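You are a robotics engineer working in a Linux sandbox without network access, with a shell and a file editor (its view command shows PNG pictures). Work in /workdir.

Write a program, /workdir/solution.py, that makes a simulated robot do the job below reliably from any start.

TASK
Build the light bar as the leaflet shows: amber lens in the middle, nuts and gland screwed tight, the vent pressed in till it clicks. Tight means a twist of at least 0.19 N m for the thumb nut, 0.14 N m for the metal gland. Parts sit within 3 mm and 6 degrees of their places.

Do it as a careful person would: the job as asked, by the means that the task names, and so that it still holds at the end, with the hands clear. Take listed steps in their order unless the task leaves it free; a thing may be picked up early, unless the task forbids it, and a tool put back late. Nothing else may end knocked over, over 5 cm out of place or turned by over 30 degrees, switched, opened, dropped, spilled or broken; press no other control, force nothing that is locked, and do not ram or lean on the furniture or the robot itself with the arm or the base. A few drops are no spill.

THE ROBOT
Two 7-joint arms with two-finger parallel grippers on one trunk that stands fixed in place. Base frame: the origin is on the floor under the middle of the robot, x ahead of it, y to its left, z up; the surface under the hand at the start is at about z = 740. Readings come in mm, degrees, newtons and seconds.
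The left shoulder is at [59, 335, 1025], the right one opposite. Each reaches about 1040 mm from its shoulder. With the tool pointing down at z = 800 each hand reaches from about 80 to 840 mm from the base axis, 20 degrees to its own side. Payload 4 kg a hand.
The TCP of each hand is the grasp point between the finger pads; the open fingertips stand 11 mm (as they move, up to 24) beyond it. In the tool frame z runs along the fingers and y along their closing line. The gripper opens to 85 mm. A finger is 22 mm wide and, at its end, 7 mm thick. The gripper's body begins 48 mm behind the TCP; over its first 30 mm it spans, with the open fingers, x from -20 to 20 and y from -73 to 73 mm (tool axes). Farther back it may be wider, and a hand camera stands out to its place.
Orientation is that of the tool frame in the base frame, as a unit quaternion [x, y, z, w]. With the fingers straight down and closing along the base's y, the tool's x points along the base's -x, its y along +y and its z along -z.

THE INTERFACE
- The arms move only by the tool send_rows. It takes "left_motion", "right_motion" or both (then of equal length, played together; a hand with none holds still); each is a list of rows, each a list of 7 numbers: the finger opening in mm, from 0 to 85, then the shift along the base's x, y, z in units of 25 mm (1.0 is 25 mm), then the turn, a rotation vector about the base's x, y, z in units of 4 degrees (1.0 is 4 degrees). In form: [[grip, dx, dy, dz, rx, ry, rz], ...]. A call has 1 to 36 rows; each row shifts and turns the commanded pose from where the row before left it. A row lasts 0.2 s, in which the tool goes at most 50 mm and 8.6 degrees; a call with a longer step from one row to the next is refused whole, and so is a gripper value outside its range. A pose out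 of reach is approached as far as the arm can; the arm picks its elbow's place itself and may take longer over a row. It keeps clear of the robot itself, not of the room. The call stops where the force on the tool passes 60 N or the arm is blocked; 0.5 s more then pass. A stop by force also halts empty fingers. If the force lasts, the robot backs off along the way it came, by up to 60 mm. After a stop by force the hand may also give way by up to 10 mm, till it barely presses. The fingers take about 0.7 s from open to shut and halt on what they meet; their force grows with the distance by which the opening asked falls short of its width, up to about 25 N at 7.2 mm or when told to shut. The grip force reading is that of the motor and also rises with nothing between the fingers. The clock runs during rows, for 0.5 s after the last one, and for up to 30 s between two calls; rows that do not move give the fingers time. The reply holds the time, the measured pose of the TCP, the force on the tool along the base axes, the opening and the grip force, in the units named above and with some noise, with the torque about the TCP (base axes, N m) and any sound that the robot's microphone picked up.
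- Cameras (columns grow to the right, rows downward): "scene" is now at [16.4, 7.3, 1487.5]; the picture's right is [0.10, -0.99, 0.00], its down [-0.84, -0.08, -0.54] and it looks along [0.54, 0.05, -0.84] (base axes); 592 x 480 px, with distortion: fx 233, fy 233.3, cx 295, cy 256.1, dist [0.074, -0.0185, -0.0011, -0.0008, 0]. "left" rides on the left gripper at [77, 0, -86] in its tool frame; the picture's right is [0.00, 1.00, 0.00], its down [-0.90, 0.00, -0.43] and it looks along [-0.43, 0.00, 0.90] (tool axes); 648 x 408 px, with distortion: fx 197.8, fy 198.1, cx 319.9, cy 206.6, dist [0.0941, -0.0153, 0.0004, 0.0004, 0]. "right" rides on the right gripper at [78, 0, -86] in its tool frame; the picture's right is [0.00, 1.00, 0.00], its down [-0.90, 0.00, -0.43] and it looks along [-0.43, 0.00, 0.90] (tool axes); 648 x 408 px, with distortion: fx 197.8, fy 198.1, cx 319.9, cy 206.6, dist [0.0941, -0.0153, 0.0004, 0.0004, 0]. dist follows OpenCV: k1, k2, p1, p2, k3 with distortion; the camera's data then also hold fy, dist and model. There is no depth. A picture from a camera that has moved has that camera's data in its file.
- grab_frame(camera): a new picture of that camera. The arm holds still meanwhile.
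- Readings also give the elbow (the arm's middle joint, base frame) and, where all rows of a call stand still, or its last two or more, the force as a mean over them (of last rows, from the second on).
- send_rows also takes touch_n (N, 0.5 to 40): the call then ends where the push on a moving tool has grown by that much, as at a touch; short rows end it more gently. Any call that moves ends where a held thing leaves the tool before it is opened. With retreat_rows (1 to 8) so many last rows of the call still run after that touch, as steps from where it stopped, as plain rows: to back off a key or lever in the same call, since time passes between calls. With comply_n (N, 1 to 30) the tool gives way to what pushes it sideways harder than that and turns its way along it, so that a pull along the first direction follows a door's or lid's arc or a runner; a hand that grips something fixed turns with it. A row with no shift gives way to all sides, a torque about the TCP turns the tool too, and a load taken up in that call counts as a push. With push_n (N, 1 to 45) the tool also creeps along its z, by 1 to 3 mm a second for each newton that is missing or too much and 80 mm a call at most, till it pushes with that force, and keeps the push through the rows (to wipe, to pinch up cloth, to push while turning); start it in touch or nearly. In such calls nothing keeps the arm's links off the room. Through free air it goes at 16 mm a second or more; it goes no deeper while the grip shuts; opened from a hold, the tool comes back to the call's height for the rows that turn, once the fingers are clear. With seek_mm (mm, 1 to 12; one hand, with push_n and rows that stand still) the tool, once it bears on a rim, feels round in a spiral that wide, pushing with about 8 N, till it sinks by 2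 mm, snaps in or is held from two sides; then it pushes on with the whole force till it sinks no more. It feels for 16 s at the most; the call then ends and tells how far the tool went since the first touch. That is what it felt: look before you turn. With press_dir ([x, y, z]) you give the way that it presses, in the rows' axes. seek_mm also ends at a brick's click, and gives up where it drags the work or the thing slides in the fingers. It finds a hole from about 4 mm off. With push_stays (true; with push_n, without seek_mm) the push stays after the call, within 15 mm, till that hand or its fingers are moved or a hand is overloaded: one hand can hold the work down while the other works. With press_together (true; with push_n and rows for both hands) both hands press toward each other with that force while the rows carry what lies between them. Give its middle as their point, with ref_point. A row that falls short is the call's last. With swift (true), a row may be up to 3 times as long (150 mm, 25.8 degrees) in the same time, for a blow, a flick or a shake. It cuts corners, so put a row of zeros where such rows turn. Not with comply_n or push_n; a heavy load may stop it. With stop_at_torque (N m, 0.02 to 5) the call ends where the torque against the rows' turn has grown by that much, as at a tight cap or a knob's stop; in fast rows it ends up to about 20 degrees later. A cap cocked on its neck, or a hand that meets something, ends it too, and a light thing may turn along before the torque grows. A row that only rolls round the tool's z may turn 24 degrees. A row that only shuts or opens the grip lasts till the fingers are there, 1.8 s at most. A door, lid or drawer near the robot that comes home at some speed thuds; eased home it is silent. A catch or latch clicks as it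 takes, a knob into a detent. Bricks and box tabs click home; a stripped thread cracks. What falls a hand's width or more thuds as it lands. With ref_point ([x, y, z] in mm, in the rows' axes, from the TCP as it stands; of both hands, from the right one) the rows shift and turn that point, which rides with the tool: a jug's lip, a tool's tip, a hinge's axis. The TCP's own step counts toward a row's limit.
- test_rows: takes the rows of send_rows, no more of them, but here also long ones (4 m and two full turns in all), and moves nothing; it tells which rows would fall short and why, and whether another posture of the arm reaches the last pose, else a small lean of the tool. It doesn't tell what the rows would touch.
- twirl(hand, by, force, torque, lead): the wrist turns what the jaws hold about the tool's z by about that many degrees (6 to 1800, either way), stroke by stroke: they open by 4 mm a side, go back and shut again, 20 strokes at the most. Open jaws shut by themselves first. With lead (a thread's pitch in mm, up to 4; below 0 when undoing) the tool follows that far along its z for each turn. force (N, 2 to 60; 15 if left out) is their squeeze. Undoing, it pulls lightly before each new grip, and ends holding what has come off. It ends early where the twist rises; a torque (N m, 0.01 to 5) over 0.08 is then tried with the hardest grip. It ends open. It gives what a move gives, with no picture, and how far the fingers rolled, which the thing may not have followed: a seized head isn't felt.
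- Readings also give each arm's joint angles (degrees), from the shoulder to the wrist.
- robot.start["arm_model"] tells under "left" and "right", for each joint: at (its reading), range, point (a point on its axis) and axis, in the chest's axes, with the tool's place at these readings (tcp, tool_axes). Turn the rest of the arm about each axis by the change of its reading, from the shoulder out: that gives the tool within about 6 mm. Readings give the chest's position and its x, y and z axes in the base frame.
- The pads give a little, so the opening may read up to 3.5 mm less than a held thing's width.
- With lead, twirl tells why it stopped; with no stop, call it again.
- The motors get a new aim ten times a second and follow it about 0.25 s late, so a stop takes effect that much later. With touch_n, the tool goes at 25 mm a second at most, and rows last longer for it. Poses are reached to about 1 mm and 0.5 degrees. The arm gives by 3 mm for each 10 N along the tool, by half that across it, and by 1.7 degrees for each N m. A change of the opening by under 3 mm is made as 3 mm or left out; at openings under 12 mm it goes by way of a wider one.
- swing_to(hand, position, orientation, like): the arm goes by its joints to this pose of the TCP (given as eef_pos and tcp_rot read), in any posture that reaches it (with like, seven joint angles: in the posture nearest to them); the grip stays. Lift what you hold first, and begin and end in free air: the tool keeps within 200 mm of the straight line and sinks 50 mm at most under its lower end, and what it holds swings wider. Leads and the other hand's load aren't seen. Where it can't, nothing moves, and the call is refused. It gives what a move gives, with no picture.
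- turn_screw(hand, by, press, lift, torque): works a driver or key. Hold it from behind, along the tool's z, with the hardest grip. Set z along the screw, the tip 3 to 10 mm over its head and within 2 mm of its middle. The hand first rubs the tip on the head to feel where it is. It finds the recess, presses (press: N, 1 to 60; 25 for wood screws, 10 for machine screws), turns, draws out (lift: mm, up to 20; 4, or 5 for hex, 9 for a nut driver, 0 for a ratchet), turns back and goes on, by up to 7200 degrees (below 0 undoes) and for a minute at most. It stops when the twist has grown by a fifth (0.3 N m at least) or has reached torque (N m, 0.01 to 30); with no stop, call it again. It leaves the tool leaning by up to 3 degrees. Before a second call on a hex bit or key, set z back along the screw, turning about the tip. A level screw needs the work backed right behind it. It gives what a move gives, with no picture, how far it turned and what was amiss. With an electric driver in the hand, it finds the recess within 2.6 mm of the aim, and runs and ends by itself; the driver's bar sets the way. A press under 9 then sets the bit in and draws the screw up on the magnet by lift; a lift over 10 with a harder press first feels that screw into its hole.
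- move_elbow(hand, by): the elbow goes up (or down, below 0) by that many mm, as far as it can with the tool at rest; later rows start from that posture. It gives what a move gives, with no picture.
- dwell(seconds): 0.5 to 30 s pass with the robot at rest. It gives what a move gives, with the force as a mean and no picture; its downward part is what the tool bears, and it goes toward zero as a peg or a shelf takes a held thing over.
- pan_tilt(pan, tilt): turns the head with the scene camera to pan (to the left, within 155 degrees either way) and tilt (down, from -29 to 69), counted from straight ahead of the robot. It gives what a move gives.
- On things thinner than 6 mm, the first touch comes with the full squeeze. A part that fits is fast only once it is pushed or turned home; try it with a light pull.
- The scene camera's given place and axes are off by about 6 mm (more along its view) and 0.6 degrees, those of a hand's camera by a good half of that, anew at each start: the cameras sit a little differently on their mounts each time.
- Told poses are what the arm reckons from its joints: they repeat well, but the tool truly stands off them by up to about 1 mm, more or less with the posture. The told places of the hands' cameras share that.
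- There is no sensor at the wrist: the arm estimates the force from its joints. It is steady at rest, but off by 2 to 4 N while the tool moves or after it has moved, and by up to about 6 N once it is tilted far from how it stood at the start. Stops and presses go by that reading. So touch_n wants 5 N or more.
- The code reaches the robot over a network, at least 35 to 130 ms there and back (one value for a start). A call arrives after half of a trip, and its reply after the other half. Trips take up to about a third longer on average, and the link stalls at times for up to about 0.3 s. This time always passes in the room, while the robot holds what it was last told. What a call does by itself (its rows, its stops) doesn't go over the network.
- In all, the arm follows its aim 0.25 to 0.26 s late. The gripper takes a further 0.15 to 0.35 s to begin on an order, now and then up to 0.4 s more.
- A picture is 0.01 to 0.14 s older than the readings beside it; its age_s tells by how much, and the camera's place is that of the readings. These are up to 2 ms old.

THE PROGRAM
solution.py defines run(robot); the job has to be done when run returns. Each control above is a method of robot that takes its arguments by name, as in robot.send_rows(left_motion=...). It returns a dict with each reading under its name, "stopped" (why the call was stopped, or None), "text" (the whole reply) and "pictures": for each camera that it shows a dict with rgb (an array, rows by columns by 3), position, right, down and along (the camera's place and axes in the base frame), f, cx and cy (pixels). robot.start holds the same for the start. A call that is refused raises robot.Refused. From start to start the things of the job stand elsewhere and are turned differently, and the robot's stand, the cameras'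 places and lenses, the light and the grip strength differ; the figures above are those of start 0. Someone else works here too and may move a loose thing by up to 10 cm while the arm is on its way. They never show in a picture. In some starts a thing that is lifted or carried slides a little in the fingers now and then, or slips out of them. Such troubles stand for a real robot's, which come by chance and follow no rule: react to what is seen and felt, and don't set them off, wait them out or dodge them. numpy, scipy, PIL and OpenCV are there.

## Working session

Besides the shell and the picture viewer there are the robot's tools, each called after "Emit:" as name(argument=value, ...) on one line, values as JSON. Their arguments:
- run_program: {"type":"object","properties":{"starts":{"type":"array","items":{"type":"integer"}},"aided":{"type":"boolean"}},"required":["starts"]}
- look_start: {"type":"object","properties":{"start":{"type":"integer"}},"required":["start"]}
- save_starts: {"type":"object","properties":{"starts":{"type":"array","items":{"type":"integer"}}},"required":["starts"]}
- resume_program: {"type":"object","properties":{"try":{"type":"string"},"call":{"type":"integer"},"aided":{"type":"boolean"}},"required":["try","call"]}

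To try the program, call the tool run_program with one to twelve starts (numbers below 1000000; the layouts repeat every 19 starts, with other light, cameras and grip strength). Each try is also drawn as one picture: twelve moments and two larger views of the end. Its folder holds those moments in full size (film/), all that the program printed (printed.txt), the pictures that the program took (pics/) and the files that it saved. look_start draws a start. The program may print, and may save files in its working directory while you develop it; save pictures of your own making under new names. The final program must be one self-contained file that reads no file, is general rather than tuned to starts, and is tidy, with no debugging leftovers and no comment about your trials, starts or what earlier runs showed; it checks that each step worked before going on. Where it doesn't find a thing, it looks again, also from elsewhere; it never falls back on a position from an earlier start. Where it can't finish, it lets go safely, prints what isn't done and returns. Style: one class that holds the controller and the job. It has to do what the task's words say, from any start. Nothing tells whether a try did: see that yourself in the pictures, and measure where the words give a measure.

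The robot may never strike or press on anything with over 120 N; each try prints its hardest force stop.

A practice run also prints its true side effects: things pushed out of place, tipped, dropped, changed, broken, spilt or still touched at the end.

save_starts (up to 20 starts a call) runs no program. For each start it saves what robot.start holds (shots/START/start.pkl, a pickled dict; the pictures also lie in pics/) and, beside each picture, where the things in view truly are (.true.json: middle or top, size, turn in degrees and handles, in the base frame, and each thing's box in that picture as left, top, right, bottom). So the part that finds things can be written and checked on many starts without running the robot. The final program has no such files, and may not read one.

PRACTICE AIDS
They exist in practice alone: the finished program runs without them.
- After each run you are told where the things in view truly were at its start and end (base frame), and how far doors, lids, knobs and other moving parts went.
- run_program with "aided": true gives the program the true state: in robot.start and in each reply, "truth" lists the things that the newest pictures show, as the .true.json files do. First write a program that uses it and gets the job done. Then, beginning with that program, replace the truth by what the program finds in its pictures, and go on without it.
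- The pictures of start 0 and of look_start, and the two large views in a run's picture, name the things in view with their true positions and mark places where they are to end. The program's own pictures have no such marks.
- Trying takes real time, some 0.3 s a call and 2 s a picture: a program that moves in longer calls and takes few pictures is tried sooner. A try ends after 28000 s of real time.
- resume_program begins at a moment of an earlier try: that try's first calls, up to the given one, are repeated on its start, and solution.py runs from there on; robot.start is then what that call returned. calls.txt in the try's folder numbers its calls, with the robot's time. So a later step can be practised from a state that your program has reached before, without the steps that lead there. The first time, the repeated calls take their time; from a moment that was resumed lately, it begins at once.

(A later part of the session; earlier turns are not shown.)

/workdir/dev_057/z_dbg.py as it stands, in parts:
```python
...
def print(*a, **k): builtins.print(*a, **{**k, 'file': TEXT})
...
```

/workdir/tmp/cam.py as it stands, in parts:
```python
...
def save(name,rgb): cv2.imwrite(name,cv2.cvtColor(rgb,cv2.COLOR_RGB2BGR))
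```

Emit:
run_program(starts=[124,125,126,127,128,129,130,131,132,133,134,135])

```text
start 124: the program ran to its end; ended at 1991 s after 1037 calls; force stops 0; side effects: none; picture: runs/057_start124/film.png
truly, at the start (base frame, mm): finned lamp base middle [611.0, -26.0, 759.0], turned -92.0 degrees; potted driver middle [726.0, 136.0, 751.0], turned -85.0 degrees; led module middle [467.0, 312.0, 744.0], turned 43.0 degrees; reflector cup middle [547.0, 215.0, 752.0], turned -180.0 degrees; flood lens middle [683.0, 280.0, 749.0], turned -143.0 degrees; led module middle [615.0, 340.0, 744.0], turned -81.0 degrees; reflector cup middle [566.0, 275.0, 752.0], turned 158.0 degrees; amber lens middle [534.0, 464.0, 749.0], turned 117.0 degrees; led module middle [890.0, 166.0, 744.0], turned 62.0 degrees; reflector cup middle [512.0, 381.0, 752.0], turned -162.0 degrees; flood lens middle [717.0, 201.0, 749.0], turned -174.0 degrees; lamp gasket middle [482.0, -27.0, 754.0], turned -90.0 degrees; lamp hood middle [772.0, -60.0, 761.0], turned -88.0 degrees; thumb nut middle [457.0, -263.0, 749.0], turned 173.0 degrees; thumb nut middle [581.0, -231.0, 749.0], turned -18.0 degrees; thumb nut middle [789.0, -248.0, 749.0], turned 162.0 degrees
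truly, at the end (base frame, mm): finned lamp base middle [610.0, -26.0, 759.0], turned -91.0 degrees; potted driver middle [612.0, 78.0, 775.0], turned -91.0 degrees; led module middle [611.0, 31.0, 768.0], turned -91.0 degrees; flood lens middle [609.0, -63.0, 794.0], turned 125.0 degrees; led module middle [610.0, -16.0, 768.0], turned -91.0 degrees; amber lens middle [610.0, -16.0, 794.0], turned 10.0 degrees; led module middle [610.0, -63.0, 768.0], turned -91.0 degrees; reflector cup middle [611.0, 32.0, 778.0], turned 122.0 degrees; flood lens middle [611.0, 32.0, 794.0], turned 110.0 degrees; lamp gasket middle [610.0, 5.0, 766.0], turned -91.0 degrees; lamp hood middle [611.0, 5.0, 789.0], turned 89.0 degrees; thumb nut middle [580.0, -119.0, 782.0], turned -116.0 degrees; thumb nut middle [642.0, 129.0, 782.0], turned 79.0 degrees; thumb nut middle [586.0, 131.0, 782.0], turned -94.0 degrees; thumb nut middle [636.0, -121.0, 782.0], turned 78.0 degrees; metal gland middle [627.0, -173.0, 774.0], turned -166.0 degrees
The light bar is built.

start 125: the program ran to its end; ended at 1972 s after 994 calls; force stops 0; side effects: none; picture: runs/057_start125/film.png
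truly, at the start (base frame, mm): finned lamp base middle [514.0, 42.0, 759.0], turned -87.0 degrees; potted driver middle [695.0, 209.0, 751.0], turned -38.0 degrees; led module middle [527.0, 318.0, 744.0], turned -36.0 degrees; reflector cup middle [541.0, 399.0, 752.0], turned -177.0 degrees; flood lens middle [586.0, 461.0, 749.0], turned -29.0 degrees; led module middle [331.0, 421.0, 744.0], turned 39.0 degrees; reflector cup middle [421.0, 523.0, 752.0], turned -134.0 degrees; amber lens middle [396.0, 358.0, 749.0], turned 98.0 degrees; led module middle [390.0, 240.0, 744.0], turned 132.0 degrees; reflector cup middle [624.0, 272.0, 752.0], turned 48.0 degrees; flood lens middle [614.0, 187.0, 749.0], turned 5.0 degrees; lamp gasket middle [389.0, 53.0, 754.0], turned -93.0 degrees; lamp hood middle [672.0, -6.0, 761.0], turned 103.0 degrees; thumb nut middle [356.0, -317.0, 749.0], turned 143.0 degrees; thumb nut middle [443.0, -201.0, 749.0], turned 150.0 degrees; thumb nut middle [348.0, -130.0, 749.0], turned 23.0 degrees
truly, at the end (base frame, mm): finned lamp base middle [511.0, 42.0, 759.0], turned -87.0 degrees; potted driver middle [506.0, 146.0, 775.0], turned -87.0 degrees; led module middle [510.0, 52.0, 768.0], turned -87.0 degrees; flood lens middle [508.0, 99.0, 794.0], turned -131.0 degrees; led module middle [508.0, 99.0, 768.0], turned -87.0 degrees; amber lens middle [510.0, 53.0, 794.0], turned 10.0 degrees; led module middle [513.0, 5.0, 768.0], turned 93.0 degrees; flood lens middle [513.0, 5.0, 794.0], turned -52.0 degrees; lamp gasket middle [510.0, 72.0, 766.0], turned -87.0 degrees; lamp hood middle [509.0, 73.0, 789.0], turned 93.0 degrees; thumb nut middle [475.0, 196.0, 782.0], turned -83.0 degrees; thumb nut middle [487.0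, -53.0, 782.0], turned -126.0 degrees; thumb nut middle [531.0, 199.0, 782.0], turned 89.0 degrees; thumb nut middle [543.0, -51.0, 782.0], turned -48.0 degrees; metal gland middle [538.0, -104.0, 774.0], turned -162.0 degrees; breather vent middle [496.0, -106.0, 767.0], turned -107.0 degrees
Setback: the module has moved
Setback: the hood does not go into its place
The light bar is built.

start 126: the program ran to its end; ended at 1802 s after 868 calls; force stops 0; side effects: none; picture: runs/057_start126/film.png
truly, at the start (base frame, mm): finned lamp base middle [516.0, 52.0, 759.0], turned -90.0 degrees; potted driver middle [522.0, 380.0, 751.0], turned -168.0 degrees; led module middle [355.0, 540.0, 744.0], turned 95.0 degrees; reflector cup middle [554.0, 454.0, 752.0], turned -94.0 degrees; flood lens middle [451.0, 347.0, 749.0], turned 128.0 degrees; led module middle [440.0, 412.0, 744.0], turned -13.0 degrees; reflector cup middle [625.0, 449.0, 752.0], turned 10.0 degrees; amber lens middle [371.0, 374.0, 749.0], turned 57.0 degrees; led module middle [363.0, 273.0, 744.0], turned -129.0 degrees; reflector cup middle [435.0, 491.0, 752.0], turned 104.0 degrees; flood lens middle [648.0, 241.0, 749.0], turned 73.0 degrees; lamp gasket middle [395.0, 50.0, 754.0], turned -90.0 degrees; lamp hood middle [661.0, 40.0, 761.0], turned 93.0 degrees; thumb nut middle [443.0, -199.0, 749.0], turned 123.0 degrees; thumb nut middle [322.0, -58.0, 749.0], turned -59.0 degrees; thumb nut middle [625.0, -156.0, 749.0], turned 107.0 degrees
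truly, at the end (base frame, mm): finned lamp base middle [513.0, 52.0, 759.0], turned -90.0 degrees; potted driver middle [512.0, 156.0, 775.0], turned 90.0 degrees; led module middle [513.0, 15.0, 768.0], turned -90.0 degrees; reflector cup middle [513.0, 62.0, 778.0], turned -168.0 degrees; flood lens middle [513.0, 15.0, 794.0], turned 37.0 degrees; led module middle [512.0, 109.0, 768.0], turned -90.0 degrees; reflector cup middle [512.0, 109.0, 778.0], turned -49.0 degrees; amber lens middle [514.0, 62.0, 794.0], turned -32.0 degrees; led module middle [513.0, 62.0, 768.0], turned 90.0 degrees; reflector cup middle [513.0, 15.0, 778.0], turned 44.0 degrees; flood lens middle [512.0, 109.0, 794.0], turned -32.0 degrees; lamp gasket middle [513.0, 83.0, 766.0], turned -90.0 degrees; lamp hood middle [513.0, 84.0, 789.0], turned 90.0 degrees; thumb nut middle [484.0, 208.0, 782.0], turned -122.0 degrees; thumb nut middle [540.0, 208.0, 782.0], turned 25.0 degrees; thumb nut middle [485.0, -42.0, 782.0], turned 172.0 degrees
The light bar is built.

start 127: the program ran to its end; ended at 1902 s after 946 calls; force stops 0; side effects: none; picture: runs/057_start127/film.png
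truly, at the start (base frame, mm): finned lamp base middle [581.0, 4.0, 759.0], turned -95.0 degrees; potted driver middle [428.0, 304.0, 751.0], turned 154.0 degrees; led module middle [653.0, 390.0, 744.0], turned 22.0 degrees; reflector cup middle [464.0, 471.0, 752.0], turned -141.0 degrees; flood lens middle [602.0, 327.0, 749.0], turned 10.0 degrees; led module middle [427.0, 233.0, 744.0], turned 57.0 degrees; reflector cup middle [688.0, 181.0, 752.0], turned -113.0 degrees; amber lens middle [722.0, 317.0, 749.0], turned -135.0 degrees; led module middle [414.0, 389.0, 744.0], turned -32.0 degrees; reflector cup middle [499.0, 277.0, 752.0], turned 162.0 degrees; flood lens middle [582.0, 241.0, 749.0], turned -112.0 degrees; lamp gasket middle [449.0, 23.0, 754.0], turned -91.0 degrees; lamp hood middle [759.0, -5.0, 761.0], turned -89.0 degrees; thumb nut middle [672.0, -332.0, 749.0], turned -117.0 degrees; thumb nut middle [536.0, -318.0, 749.0], turned -57.0 degrees; thumb nut middle [492.0, -241.0, 749.0], turned -59.0 degrees
truly, at the end (base frame, mm): finned lamp base middle [579.0, 5.0, 759.0], turned -95.0 degrees; potted driver middle [588.0, 109.0, 775.0], turned 85.0 degrees; led module middle [580.0, 15.0, 768.0], turned -95.0 degrees; reflector cup middle [583.0, 61.0, 778.0], turned 138.0 degrees; flood lens middle [583.0, 61.0, 794.0], turned -168.0 degrees; led module middle [584.0, 62.0, 768.0], turned -95.0 degrees; reflector cup middle [575.0, -32.0, 778.0], turned 168.0 degrees; amber lens middle [580.0, 14.0, 794.0], turned 145.0 degrees; led module middle [576.0, -32.0, 768.0], turned -95.0 degrees; reflector cup middle [580.0, 15.0, 778.0], turned 81.0 degrees; flood lens middle [575.0, -32.0, 794.0], turned -162.0 degrees; lamp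 gasket middle [581.0, 36.0, 766.0], turned -95.0 degrees; lamp hood middle [581.0, 37.0, 789.0], turned 85.0 degrees; thumb nut middle [543.0, -86.0, 782.0], turned -44.0 degrees; thumb nut middle [620.0, 158.0, 782.0], turned 110.0 degrees; thumb nut middle [564.0, 163.0, 782.0], turned 61.0 degrees
Setback: the cup has moved
Setback: the left hand was stopped: stopped in row 14 (left hand): the held thing left the tool; the commanded pose is now the measured one
The light bar is built.

start 128: the program ran to its end; ended at 1910 s after 964 calls; force stops 0; side effects: none; picture: runs/057_start128/film.png
truly, at the start (base frame, mm): finned lamp base middle [659.0, -82.0, 759.0], turned -86.0 degrees; potted driver middle [771.0, 324.0, 751.0], turned -16.0 degrees; led module middle [489.0, 291.0, 744.0], turned 84.0 degrees; reflector cup middle [455.0, 403.0, 752.0], turned 119.0 degrees; flood lens middle [561.0, 333.0, 749.0], turned -146.0 degrees; led module middle [443.0, 171.0, 744.0], turned 4.0 degrees; reflector cup middle [519.0, 450.0, 752.0], turned -89.0 degrees; amber lens middle [644.0, 372.0, 749.0], turned -93.0 degrees; led module middle [512.0, 133.0, 744.0], turned -155.0 degrees; reflector cup middle [550.0, 253.0, 752.0], turned 105.0 degrees; flood lens middle [596.0, 138.0, 749.0], turned -68.0 degrees; lamp gasket middle [489.0, -52.0, 754.0], turned -95.0 degrees; lamp hood middle [804.0, 104.0, 761.0], turned -93.0 degrees; thumb nut middle [480.0, -357.0, 749.0], turned -138.0 degrees; thumb nut middle [811.0, -292.0, 749.0], turned 103.0 degrees; thumb nut middle [752.0, -146.0, 749.0], turned -79.0 degrees
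truly, at the end (base frame, mm): finned lamp base middle [658.0, -82.0, 759.0], turned -86.0 degrees; potted driver middle [651.0, 22.0, 775.0], turned -86.0 degrees; led module middle [661.0, -119.0, 768.0], turned 94.0 degrees; reflector cup middle [658.0, -72.0, 778.0], turned 92.0 degrees; flood lens middle [655.0, -24.0, 794.0], turned 158.0 degrees; led module middle [655.0, -25.0, 768.0], turned -86.0 degrees; reflector cup middle [655.0, -24.0, 778.0], turned -145.0 degrees; amber lens middle [658.0, -72.0, 794.0], turned -178.0 degrees; led module middle [658.0, -72.0, 768.0], turned -86.0 degrees; reflector cup middle [662.0, -118.0, 778.0], turned 64.0 degrees; flood lens middle [662.0, -118.0, 794.0], turned -34.0 degrees; lamp gasket middle [657.0, -51.0, 766.0], turned -86.0 degrees; lamp hood middle [656.0, -51.0, 789.0], turned -86.0 degrees; thumb nut middle [693.0, -173.0, 782.0], turned -180.0 degrees; thumb nut middle [637.0, -177.0, 782.0], turned -177.0 degrees; thumb nut middle [619.0, 72.0, 782.0], turned 33.0 degrees
The light bar is built.

start 129: the program ran to its end; ended at 1766 s after 882 calls; force stops 0; side effects: none; picture: runs/057_start129/film.png
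truly, at the start (base frame, mm): finned lamp base middle [571.0, -134.0, 759.0], turned -95.0 degrees; potted driver middle [576.0, 112.0, 751.0], turned 86.0 degrees; led module middle [433.0, 204.0, 744.0], turned 71.0 degrees; reflector cup middle [725.0, 195.0, 752.0], turned -78.0 degrees; flood lens middle [650.0, 184.0, 749.0], turned -156.0 degrees; led module middle [411.0, 280.0, 744.0], turned -52.0 degrees; reflector cup middle [489.0, 135.0, 752.0], turned 87.0 degrees; amber lens middle [519.0, 364.0, 749.0], turned 115.0 degrees; led module middle [641.0, 276.0, 744.0], turned 151.0 degrees; reflector cup middle [438.0, 361.0, 752.0], turned -44.0 degrees; flood lens middle [723.0, 128.0, 749.0], turned 44.0 degrees; lamp gasket middle [431.0, -98.0, 754.0], turned -91.0 degrees; lamp hood middle [695.0, -120.0, 761.0], turned -91.0 degrees; thumb nut middle [460.0, -310.0, 749.0], turned -70.0 degrees; thumb nut middle [383.0, -369.0, 749.0], turned -126.0 degrees; thumb nut middle [687.0, -352.0, 749.0], turned -138.0 degrees
truly, at the end (base frame, mm): finned lamp base middle [570.0, -133.0, 759.0], turned -96.0 degrees; potted driver middle [580.0, -30.0, 775.0], turned 84.0 degrees; led module middle [576.0, -76.0, 768.0], turned -96.0 degrees; reflector cup middle [567.0, -170.0, 778.0], turned -113.0 degrees; flood lens middle [567.0, -171.0, 794.0], turned 123.0 degrees; led module middle [566.0, -170.0, 768.0], turned -95.0 degrees; reflector cup middle [571.0, -124.0, 778.0], turned 21.0 degrees; amber lens middle [571.0, -124.0, 794.0], turned 20.0 degrees; led module middle [571.0, -123.0, 768.0], turned 84.0 degrees; reflector cup middle [576.0, -77.0, 778.0], turned -140.0 degrees; flood lens middle [575.0, -77.0, 794.0], turned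 8.0 degrees; lamp gasket middle [573.0, -102.0, 766.0], turned -96.0 degrees; lamp hood middle [573.0, -102.0, 789.0], turned -96.0 degrees; thumb nut middle [558.0, 25.0, 782.0], turned 57.0 degrees; thumb nut middle [613.0, 20.0, 782.0], turned -45.0 degrees; thumb nut middle [533.0, -224.0, 782.0], turned -52.0 degrees
The light bar is built.

start 130: the program ran to its end; ended at 1746 s after 854 calls; force stops 0; side effects: none; picture: runs/057_start130/film.png
truly, at the start (base frame, mm): finned lamp base middle [582.0, -51.0, 759.0], turned -90.0 degrees; potted driver middle [487.0, 124.0, 751.0], turned 89.0 degrees; led module middle [395.0, 189.0, 744.0], turned 73.0 degrees; reflector cup middle [651.0, 465.0, 752.0], turned -92.0 degrees; flood lens middle [455.0, 434.0, 749.0], turned -109.0 degrees; led module middle [497.0, 258.0, 744.0], turned -158.0 degrees; reflector cup middle [681.0, 109.0, 752.0], turned -169.0 degrees; amber lens middle [642.0, 225.0, 749.0], turned 17.0 degrees; led module middle [532.0, 181.0, 744.0], turned 98.0 degrees; reflector cup middle [767.0, 199.0, 752.0], turned 37.0 degrees; flood lens middle [596.0, 161.0, 749.0], turned 165.0 degrees; lamp gasket middle [445.0, -50.0, 754.0], turned -90.0 degrees; lamp hood middle [698.0, -105.0, 761.0], turned -89.0 degrees; thumb nut middle [397.0, -443.0, 749.0], turned 126.0 degrees; thumb nut middle [687.0, -437.0, 749.0], turned 107.0 degrees; thumb nut middle [403.0, -260.0, 749.0], turned 1.0 degrees
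truly, at the end (base frame, mm): finned lamp base middle [581.0, -51.0, 759.0], turned -90.0 degrees; potted driver middle [580.0, 53.0, 775.0], turned 91.0 degrees; led module middle [581.0, -41.0, 768.0], turned 90.0 degrees; flood lens middle [581.0, 6.0, 794.0], turned 146.0 degrees; led module middle [581.0, -88.0, 768.0], turned 90.0 degrees; amber lens middle [581.0, -42.0, 794.0], turned -27.0 degrees; led module middle [581.0, 6.0, 768.0], turned 90.0 degrees; reflector cup middle [581.0, 6.0, 778.0], turned -38.0 degrees; flood lens middle [581.0, -88.0, 794.0], turned 150.0 degrees; lamp gasket middle [581.0, -20.0, 766.0], turned -90.0 degrees; lamp hood middle [581.0, -20.0, 789.0], turned -89.0 degrees; thumb nut middle [610.0, -145.0, 782.0], turned 92.0 degrees; thumb nut middle [608.0, 105.0, 782.0], turned -152.0 degrees; thumb nut middle [552.0, 105.0, 782.0], turned 123.0 degrees; thumb nut middle [554.0, -145.0, 782.0], turned -41.0 degrees; metal gland middle [602.0, -198.0, 774.0], turned -13.0 degrees
The light bar is built.

start 131: the program ran to its end; ended at 2159 s after 1060 calls; force stops 0; side effects: none; picture: runs/057_start131/film.png
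truly, at the start (base frame, mm): finned lamp base middle [615.0, -21.0, 759.0], turned -87.0 degrees; potted driver middle [722.0, 205.0, 751.0], turned -80.0 degrees; led module middle [564.0, 425.0, 744.0], turned -121.0 degrees; reflector cup middle [485.0, 351.0, 752.0], turned -97.0 degrees; flood lens middle [589.0, 314.0, 749.0], turned -77.0 degrees; led module middle [474.0, 244.0, 744.0], turned 56.0 degrees; reflector cup middle [596.0, 521.0, 752.0], turned -159.0 degrees; amber lens middle [744.0, 455.0, 749.0], turned -123.0 degrees; led module middle [762.0, 311.0, 744.0], turned -93.0 degrees; reflector cup middle [653.0, 233.0, 752.0], turned 176.0 degrees; flood lens middle [582.0, 242.0, 749.0], turned -109.0 degrees; lamp gasket middle [477.0, 40.0, 754.0], turned -87.0 degrees; lamp hood middle [764.0, -7.0, 761.0], turned 104.0 degrees; thumb nut middle [884.0, -229.0, 749.0], turned 161.0 degrees; thumb nut middle [592.0, -350.0, 749.0], turned -13.0 degrees; thumb nut middle [717.0, -393.0, 749.0], turned 95.0 degrees
truly, at the end (base frame, mm): finned lamp base middle [614.0, -22.0, 759.0], turned -87.0 degrees; potted driver middle [609.0, 82.0, 775.0], turned -87.0 degrees; led module middle [616.0, -59.0, 768.0], turned 93.0 degrees; reflector cup middle [612.0, 35.0, 778.0], turned -167.0 degrees; flood lens middle [617.0, -59.0, 794.0], turned -135.0 degrees; led module middle [612.0, 35.0, 768.0], turned -88.0 degrees; reflector cup middle [617.0, -59.0, 778.0], turned 129.0 degrees; amber lens middle [614.0, -13.0, 794.0], turned 165.0 degrees; led module middle [614.0, -12.0, 768.0], turned 93.0 degrees; reflector cup middle [614.0, -13.0, 778.0], turned 118.0 degrees; flood lens middle [612.0, 35.0, 794.0], turned 179.0 degrees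; lamp gasket middle [613.0, 9.0, 766.0], turned -87.0 degrees; lamp hood middle [613.0, 9.0, 789.0], turned 93.0 degrees; thumb nut middle [635.0, 135.0, 782.0], turned 159.0 degrees; thumb nut middle [591.0, -117.0, 782.0], turned 80.0 degrees; thumb nut middle [579.0, 133.0, 782.0], turned -136.0 degrees
Setback: the left hand was stopped: stopped in row 10 (left hand): the held thing left the tool; the commanded pose is now the measured one
The light bar is built.

start 132: the program ran to its end; ended at 2061 s after 1065 calls; force stops 0; side effects: none; picture: runs/057_start132/film.png
truly, at the start (base frame, mm): finned lamp base middle [598.0, -37.0, 759.0], turned -90.0 degrees; potted driver middle [555.0, 462.0, 751.0], turned 86.0 degrees; led module middle [439.0, 332.0, 744.0], turned 138.0 degrees; reflector cup middle [353.0, 240.0, 752.0], turned -117.0 degrees; flood lens middle [592.0, 379.0, 749.0], turned 29.0 degrees; led module middle [494.0, 242.0, 744.0], turned -87.0 degrees; reflector cup middle [604.0, 266.0, 752.0], turned 174.0 degrees; amber lens middle [676.0, 278.0, 749.0], turned 75.0 degrees; led module middle [679.0, 185.0, 744.0], turned 107.0 degrees; reflector cup middle [518.0, 335.0, 752.0], turned -10.0 degrees; flood lens middle [403.0, 165.0, 749.0], turned -78.0 degrees; lamp gasket middle [475.0, -65.0, 754.0], turned -85.0 degrees; lamp hood middle [732.0, -124.0, 761.0], turned -87.0 degrees; thumb nut middle [645.0, -457.0, 749.0], turned -96.0 degrees; thumb nut middle [431.0, -261.0, 749.0], turned 88.0 degrees; thumb nut middle [692.0, -450.0, 749.0], turned 104.0 degrees
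truly, at the end (base frame, mm): finned lamp base middle [597.0, -36.0, 759.0], turned -91.0 degrees; potted driver middle [598.0, 67.0, 775.0], turned -91.0 degrees; led module middle [597.0, -26.0, 768.0], turned 89.0 degrees; reflector cup middle [596.0, -74.0, 778.0], turned 152.0 degrees; flood lens middle [596.0, -74.0, 794.0], turned -58.0 degrees; led module middle [598.0, 20.0, 768.0], turned -91.0 degrees; reflector cup middle [597.0, -27.0, 778.0], turned 99.0 degrees; amber lens middle [597.0, -27.0, 794.0], turned -1.0 degrees; led module middle [596.0, -74.0, 768.0], turned 89.0 degrees; reflector cup middle [598.0, 20.0, 778.0], turned 42.0 degrees; flood lens middle [598.0, 20.0, 794.0], turned -139.0 degrees; lamp gasket middle [597.0, -5.0, 766.0], turned -91.0 degrees; lamp hood middle [597.0, -5.0, 789.0], turned -91.0 degrees; thumb nut middle [627.0, 119.0, 782.0], turned -73.0 degrees; thumb nut middle [571.0, 120.0, 782.0], turned -152.0 degrees; thumb nut middle [624.0, -131.0, 782.0], turned -113.0 degrees
Setback: the left hand was stopped: stopped in row 9 (left hand): the held thing left the tool; the commanded pose is now the measured one
Setback: the right hand was stopped: stopped in row 9 (right hand): the held thing left the tool; the commanded pose is now the measured one
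The light bar is built.

start 133: the program ran to its end; ended at 1797 s after 906 calls; force stops 0; side effects: none; picture: runs/057_start133/film.png
truly, at the start (base frame, mm): finned lamp base middle [542.0, 15.0, 759.0], turned -92.0 degrees; potted driver middle [710.0, 231.0, 751.0], turned 23.0 degrees; led module middle [573.0, 434.0, 744.0], turned -170.0 degrees; reflector cup middle [637.0, 341.0, 752.0], turned -138.0 degrees; flood lens middle [558.0, 344.0, 749.0], turned -5.0 degrees; led module middle [475.0, 490.0, 744.0], turned 105.0 degrees; reflector cup middle [445.0, 236.0, 752.0], turned 176.0 degrees; amber lens middle [398.0, 379.0, 749.0], turned -50.0 degrees; led module middle [360.0, 303.0, 744.0], turned -23.0 degrees; reflector cup middle [636.0, 168.0, 752.0], turned -6.0 degrees; flood lens middle [642.0, 231.0, 749.0], turned 12.0 degrees; lamp gasket middle [411.0, -29.0, 754.0], turned -84.0 degrees; lamp hood middle [686.0, -15.0, 761.0], turned -90.0 degrees; thumb nut middle [618.0, -224.0, 749.0], turned -94.0 degrees; thumb nut middle [717.0, -226.0, 749.0], turned -122.0 degrees; thumb nut middle [317.0, -128.0, 749.0], turned 158.0 degrees
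truly, at the end (base frame, mm): finned lamp base middle [543.0, 15.0, 759.0], turned -92.0 degrees; potted driver middle [547.0, 119.0, 775.0], turned -92.0 degrees; led module middle [543.0, 24.0, 768.0], turned 88.0 degrees; reflector cup middle [543.0, 24.0, 778.0], turned 160.0 degrees; flood lens middle [545.0, 71.0, 794.0], turned -98.0 degrees; led module middle [542.0, -23.0, 768.0], turned -92.0 degrees; reflector cup middle [545.0, 71.0, 778.0], turned 99.0 degrees; amber lens middle [543.0, 24.0, 794.0], turned -142.0 degrees; led module middle [545.0, 71.0, 768.0], turned -92.0 degrees; reflector cup middle [542.0, -23.0, 778.0], turned -68.0 degrees; flood lens middle [542.0, -23.0, 794.0], turned -64.0 degrees; lamp gasket middle [544.0, 45.0, 766.0], turned -92.0 degrees; lamp hood middle [545.0, 45.0, 789.0], turned -92.0 degrees; thumb nut middle [568.0, -80.0, 782.0], turned 16.0 degrees; thumb nut middle [520.0, 171.0, 782.0], turned 5.0 degrees; thumb nut middle [576.0, 170.0, 782.0], turned -117.0 degrees
The light bar is built.

start 134: the program ran to its end; ended at 1758 s after 880 calls; force stops 0; side effects: none; picture: runs/057_start134/film.png
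truly, at the start (base frame, mm): finned lamp base middle [514.0, -127.0, 759.0], turned -87.0 degrees; potted driver middle [462.0, 346.0, 751.0], turned 51.0 degrees; led module middle [407.0, 222.0, 744.0], turned -4.0 degrees; reflector cup middle [568.0, 207.0, 752.0], turned 96.0 degrees; flood lens middle [677.0, 226.0, 749.0], turned -121.0 degrees; led module middle [445.0, 126.0, 744.0], turned -180.0 degrees; reflector cup middle [637.0, 41.0, 752.0], turned 87.0 degrees; amber lens middle [495.0, 231.0, 749.0], turned 41.0 degrees; led module middle [364.0, 142.0, 744.0], turned -47.0 degrees; reflector cup middle [345.0, 305.0, 752.0], turned -13.0 degrees; flood lens middle [623.0, 136.0, 749.0], turned 79.0 degrees; lamp gasket middle [389.0, -68.0, 754.0], turned -87.0 degrees; lamp hood middle [646.0, -220.0, 761.0], turned -89.0 degrees; thumb nut middle [382.0, -331.0, 749.0], turned -141.0 degrees; thumb nut middle [486.0, -478.0, 749.0], turned 0.0 degrees; thumb nut middle [393.0, -471.0, 749.0], turned 167.0 degrees
truly, at the end (base frame, mm): finned lamp base middle [513.0, -125.0, 759.0], turned -87.0 degrees; potted driver middle [508.0, -21.0, 775.0], turned -87.0 degrees; led module middle [515.0, -162.0, 768.0], turned -87.0 degrees; reflector cup middle [515.0, -162.0, 778.0], turned 38.0 degrees; flood lens middle [515.0, -162.0, 794.0], turned -178.0 degrees; led module middle [510.0, -67.0, 768.0], turned 93.0 degrees; reflector cup middle [513.0, -115.0, 778.0], turned 29.0 degrees; amber lens middle [513.0, -115.0, 794.0], turned -1.0 degrees; led module middle [513.0, -115.0, 768.0], turned -87.0 degrees; reflector cup middle [511.0, -68.0, 778.0], turned 140.0 degrees; flood lens middle [510.0, -68.0, 794.0], turned 7.0 degrees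; lamp gasket middle [512.0, -94.0, 766.0], turned -87.0 degrees; lamp hood middle [512.0, -93.0, 789.0], turned -87.0 degrees; thumb nut middle [534.0, 33.0, 782.0], turned -58.0 degrees; thumb nut middle [478.0, 30.0, 782.0], turned 152.0 degrees; thumb nut middle [545.0, -217.0, 782.0], turned 119.0 degrees
The light bar is built.

start 135: the program ran to its end; ended at 1853 s after 909 calls; force stops 0; side effects: none; picture: runs/057_start135/film.png
truly, at the start (base frame, mm): finned lamp base middle [573.0, -106.0, 759.0], turned -84.0 degrees; potted driver middle [681.0, 202.0, 751.0], turned 68.0 degrees; led module middle [466.0, 363.0, 744.0], turned 151.0 degrees; reflector cup middle [648.0, 128.0, 752.0], turned 37.0 degrees; flood lens middle [676.0, 340.0, 749.0], turned 177.0 degrees; led module middle [421.0, 210.0, 744.0], turned -113.0 degrees; reflector cup middle [754.0, 157.0, 752.0], turned 43.0 degrees; amber lens middle [492.0, 179.0, 749.0], turned -171.0 degrees; led module middle [469.0, 291.0, 744.0], turned 180.0 degrees; reflector cup middle [378.0, 85.0, 752.0], turned -93.0 degrees; flood lens middle [579.0, 128.0, 749.0], turned 87.0 degrees; lamp gasket middle [425.0, -137.0, 754.0], turned -92.0 degrees; lamp hood middle [695.0, -107.0, 761.0], turned -90.0 degrees; thumb nut middle [507.0, -538.0, 749.0], turned 108.0 degrees; thumb nut middle [393.0, -433.0, 749.0], turned 88.0 degrees; thumb nut middle [444.0, -353.0, 749.0], turned 142.0 degrees
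truly, at the end (base frame, mm): finned lamp base middle [570.0, -106.0, 759.0], turned -84.0 degrees; potted driver middle [560.0, -3.0, 775.0], turned -85.0 degrees; led module middle [569.0, -97.0, 768.0], turned 96.0 degrees; reflector cup middle [570.0, -97.0, 778.0], turned -33.0 degrees; flood lens middle [574.0, -144.0, 794.0], turned 108.0 degrees; led module middle [565.0, -50.0, 768.0], turned 96.0 degrees; reflector cup middle [565.0, -50.0, 778.0], turned 18.0 degrees; amber lens middle [570.0, -97.0, 794.0], turned 135.0 degrees; led module middle [574.0, -143.0, 768.0], turned 96.0 degrees; flood lens middle [565.0, -50.0, 794.0], turned 47.0 degrees; lamp gasket middle [567.0, -76.0, 766.0], turned -84.0 degrees; lamp hood middle [567.0, -75.0, 789.0], turned -84.0 degrees; thumb nut middle [527.0, 46.0, 782.0], turned -83.0 degrees; thumb nut middle [607.0, -197.0, 782.0], turned 60.0 degrees; thumb nut middle [583.0, 52.0, 782.0], turned -129.0 degrees; thumb nut middle [552.0, -202.0, 782.0], turned 12.0 degrees
Setback: the right hand was stopped: stopped in row 4 (right hand): the held thing left the tool; the commanded pose is now the measured one
The light bar is built.
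```

```bash
cd /workdir; ls runs/057_start124 runs/057_start124/film; cat runs/057_start124/printed.txt | head; python3 -c "
from PIL import Image
import glob
for f in sorted(glob.glob('runs/057_start124/film/*'))[-4:]+['runs/057_start124/film.png']: print(f,Image.open(f).size)"; tail -30 runs/057_start124/calls.txt | cut -c1-200
```

```text
runs/057_start124:
calls.txt
film
film.png
pics
printed.txt
solution.py

runs/057_start124/film:
00_0s.png
01_59s.png
02_119s.png
03_203s.png
04_314s.png
05_485s.png
06_668s.png
07_872s.png
08_1081s.png
09_1348s.png
10_1669s.png
11_1991s.png
The light bar is built.
runs/057_start124/film/08_1081s.png (640, 400)
runs/057_start124/film/09_1348s.png (640, 400)
runs/057_start124/film/10_1669s.png (640, 400)
runs/057_start124/film/11_1991s.png (640, 400)
runs/057_start124/film.png (1280, 1000)
1008 1955.1 s send_rows
1009 1956.2 s send_rows
1010 1957.4 s send_rows
1011 1958.6 s send_rows
1012 1959.7 s send_rows
1013 1960.9 s send_rows
1014 1962.1 s send_rows
1015 1963.2 s send_rows
1016 1964.9 s send_rows
1017 1966.0 s send_rows
1018 1966.1 s test_rows
1019 1967.1 s send_rows
1020 1968.6 s send_rows
1021 1968.7 s grab_frame
1022 1971.4 s send_rows
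1023 1972.6 s send_rows
1024 1973.7 s send_rows
1025 1974.9 s send_rows
1026 1976.1 s send_rows
1027 1977.3 s send_rows
1028 1978.4 s send_rows
1029 1979.6 s send_rows
1030 1980.8 s send_rows
1031 1981.9 s send_rows
1032 1983.1 s send_rows
1033 1984.2 s send_rows
1034 1985.4 s send_rows
1035 1986.6 s send_rows
1036 1987.6 s send_rows
1037 1991.1 s send_rows
```

View /workdir/runs/057_start124/film.png

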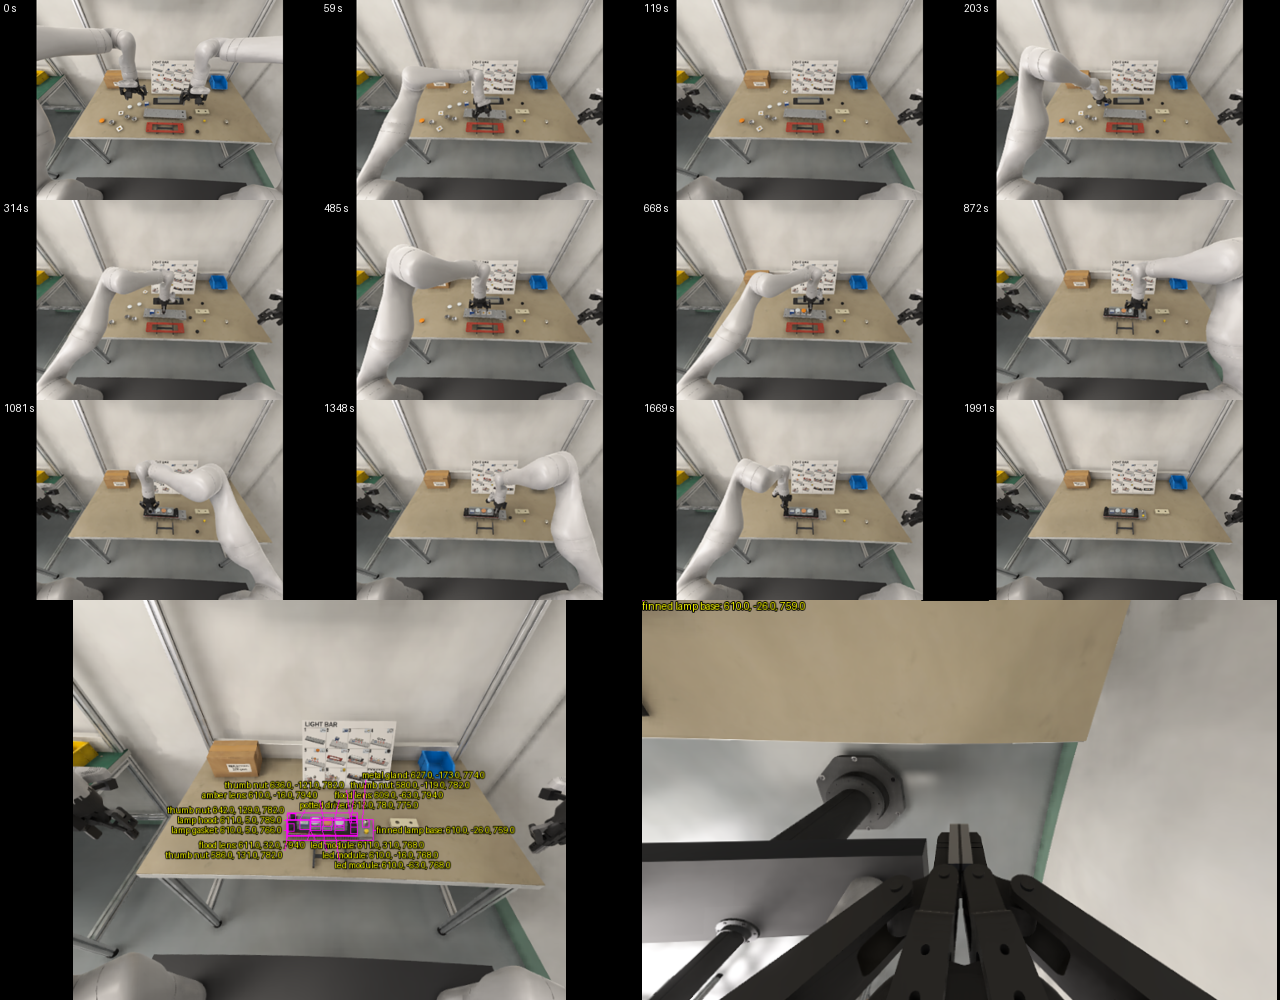

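```bash
cd /workdir; cat > tmp/ends.py <<'EOF'
import sys,glob,os,re
from PIL import Image, ImageDraw
run=sys.argv[1]; ds=sorted(glob.glob(f'/workdir/runs/{run}_start*'),key=lambda d:int(d.split('start')[-1]))
A=Image.new('RGB',(4*480,((len(ds)+3)//4)*330)); 
for i,d in enumerate(ds):
    f=sorted(glob.glob(d+'/pics/*.png'),key=lambda f:int(os.path.basename(f).split('_')[0]))[-1]
    im=Image.open(f).convert('RGB').crop((204,20,564,250)).resize((480,307),Image.BICUBIC); ImageDraw.Draw(im).text((4,4),d[-3:]+' '+os.path.basename(f),fill=(0,255,0))
    A.paste(im,(i%4*480,i//4*330))
A.save('/workdir/tmp/a.png')
for k in range(0,len(ds),6):
    B=Image.new('RGB',(2*900,3*320))
    for i,d in enumerate(ds[k:k+6]):
        im=Image.open(d+'/film.png').convert('RGB').crop((100,745,550,905)).resize((900,320),Image.LANCZOS); ImageDraw.Draw(im).text((4,4),d[-3:],fill=(255,0,0))
        B.paste(im,(i%2*900,i//2*320))
    B.save(f'/workdir/tmp/a{k//6+1}.png')
EOF
python3 tmp/ends.py 057
```

```text
(no output)
```

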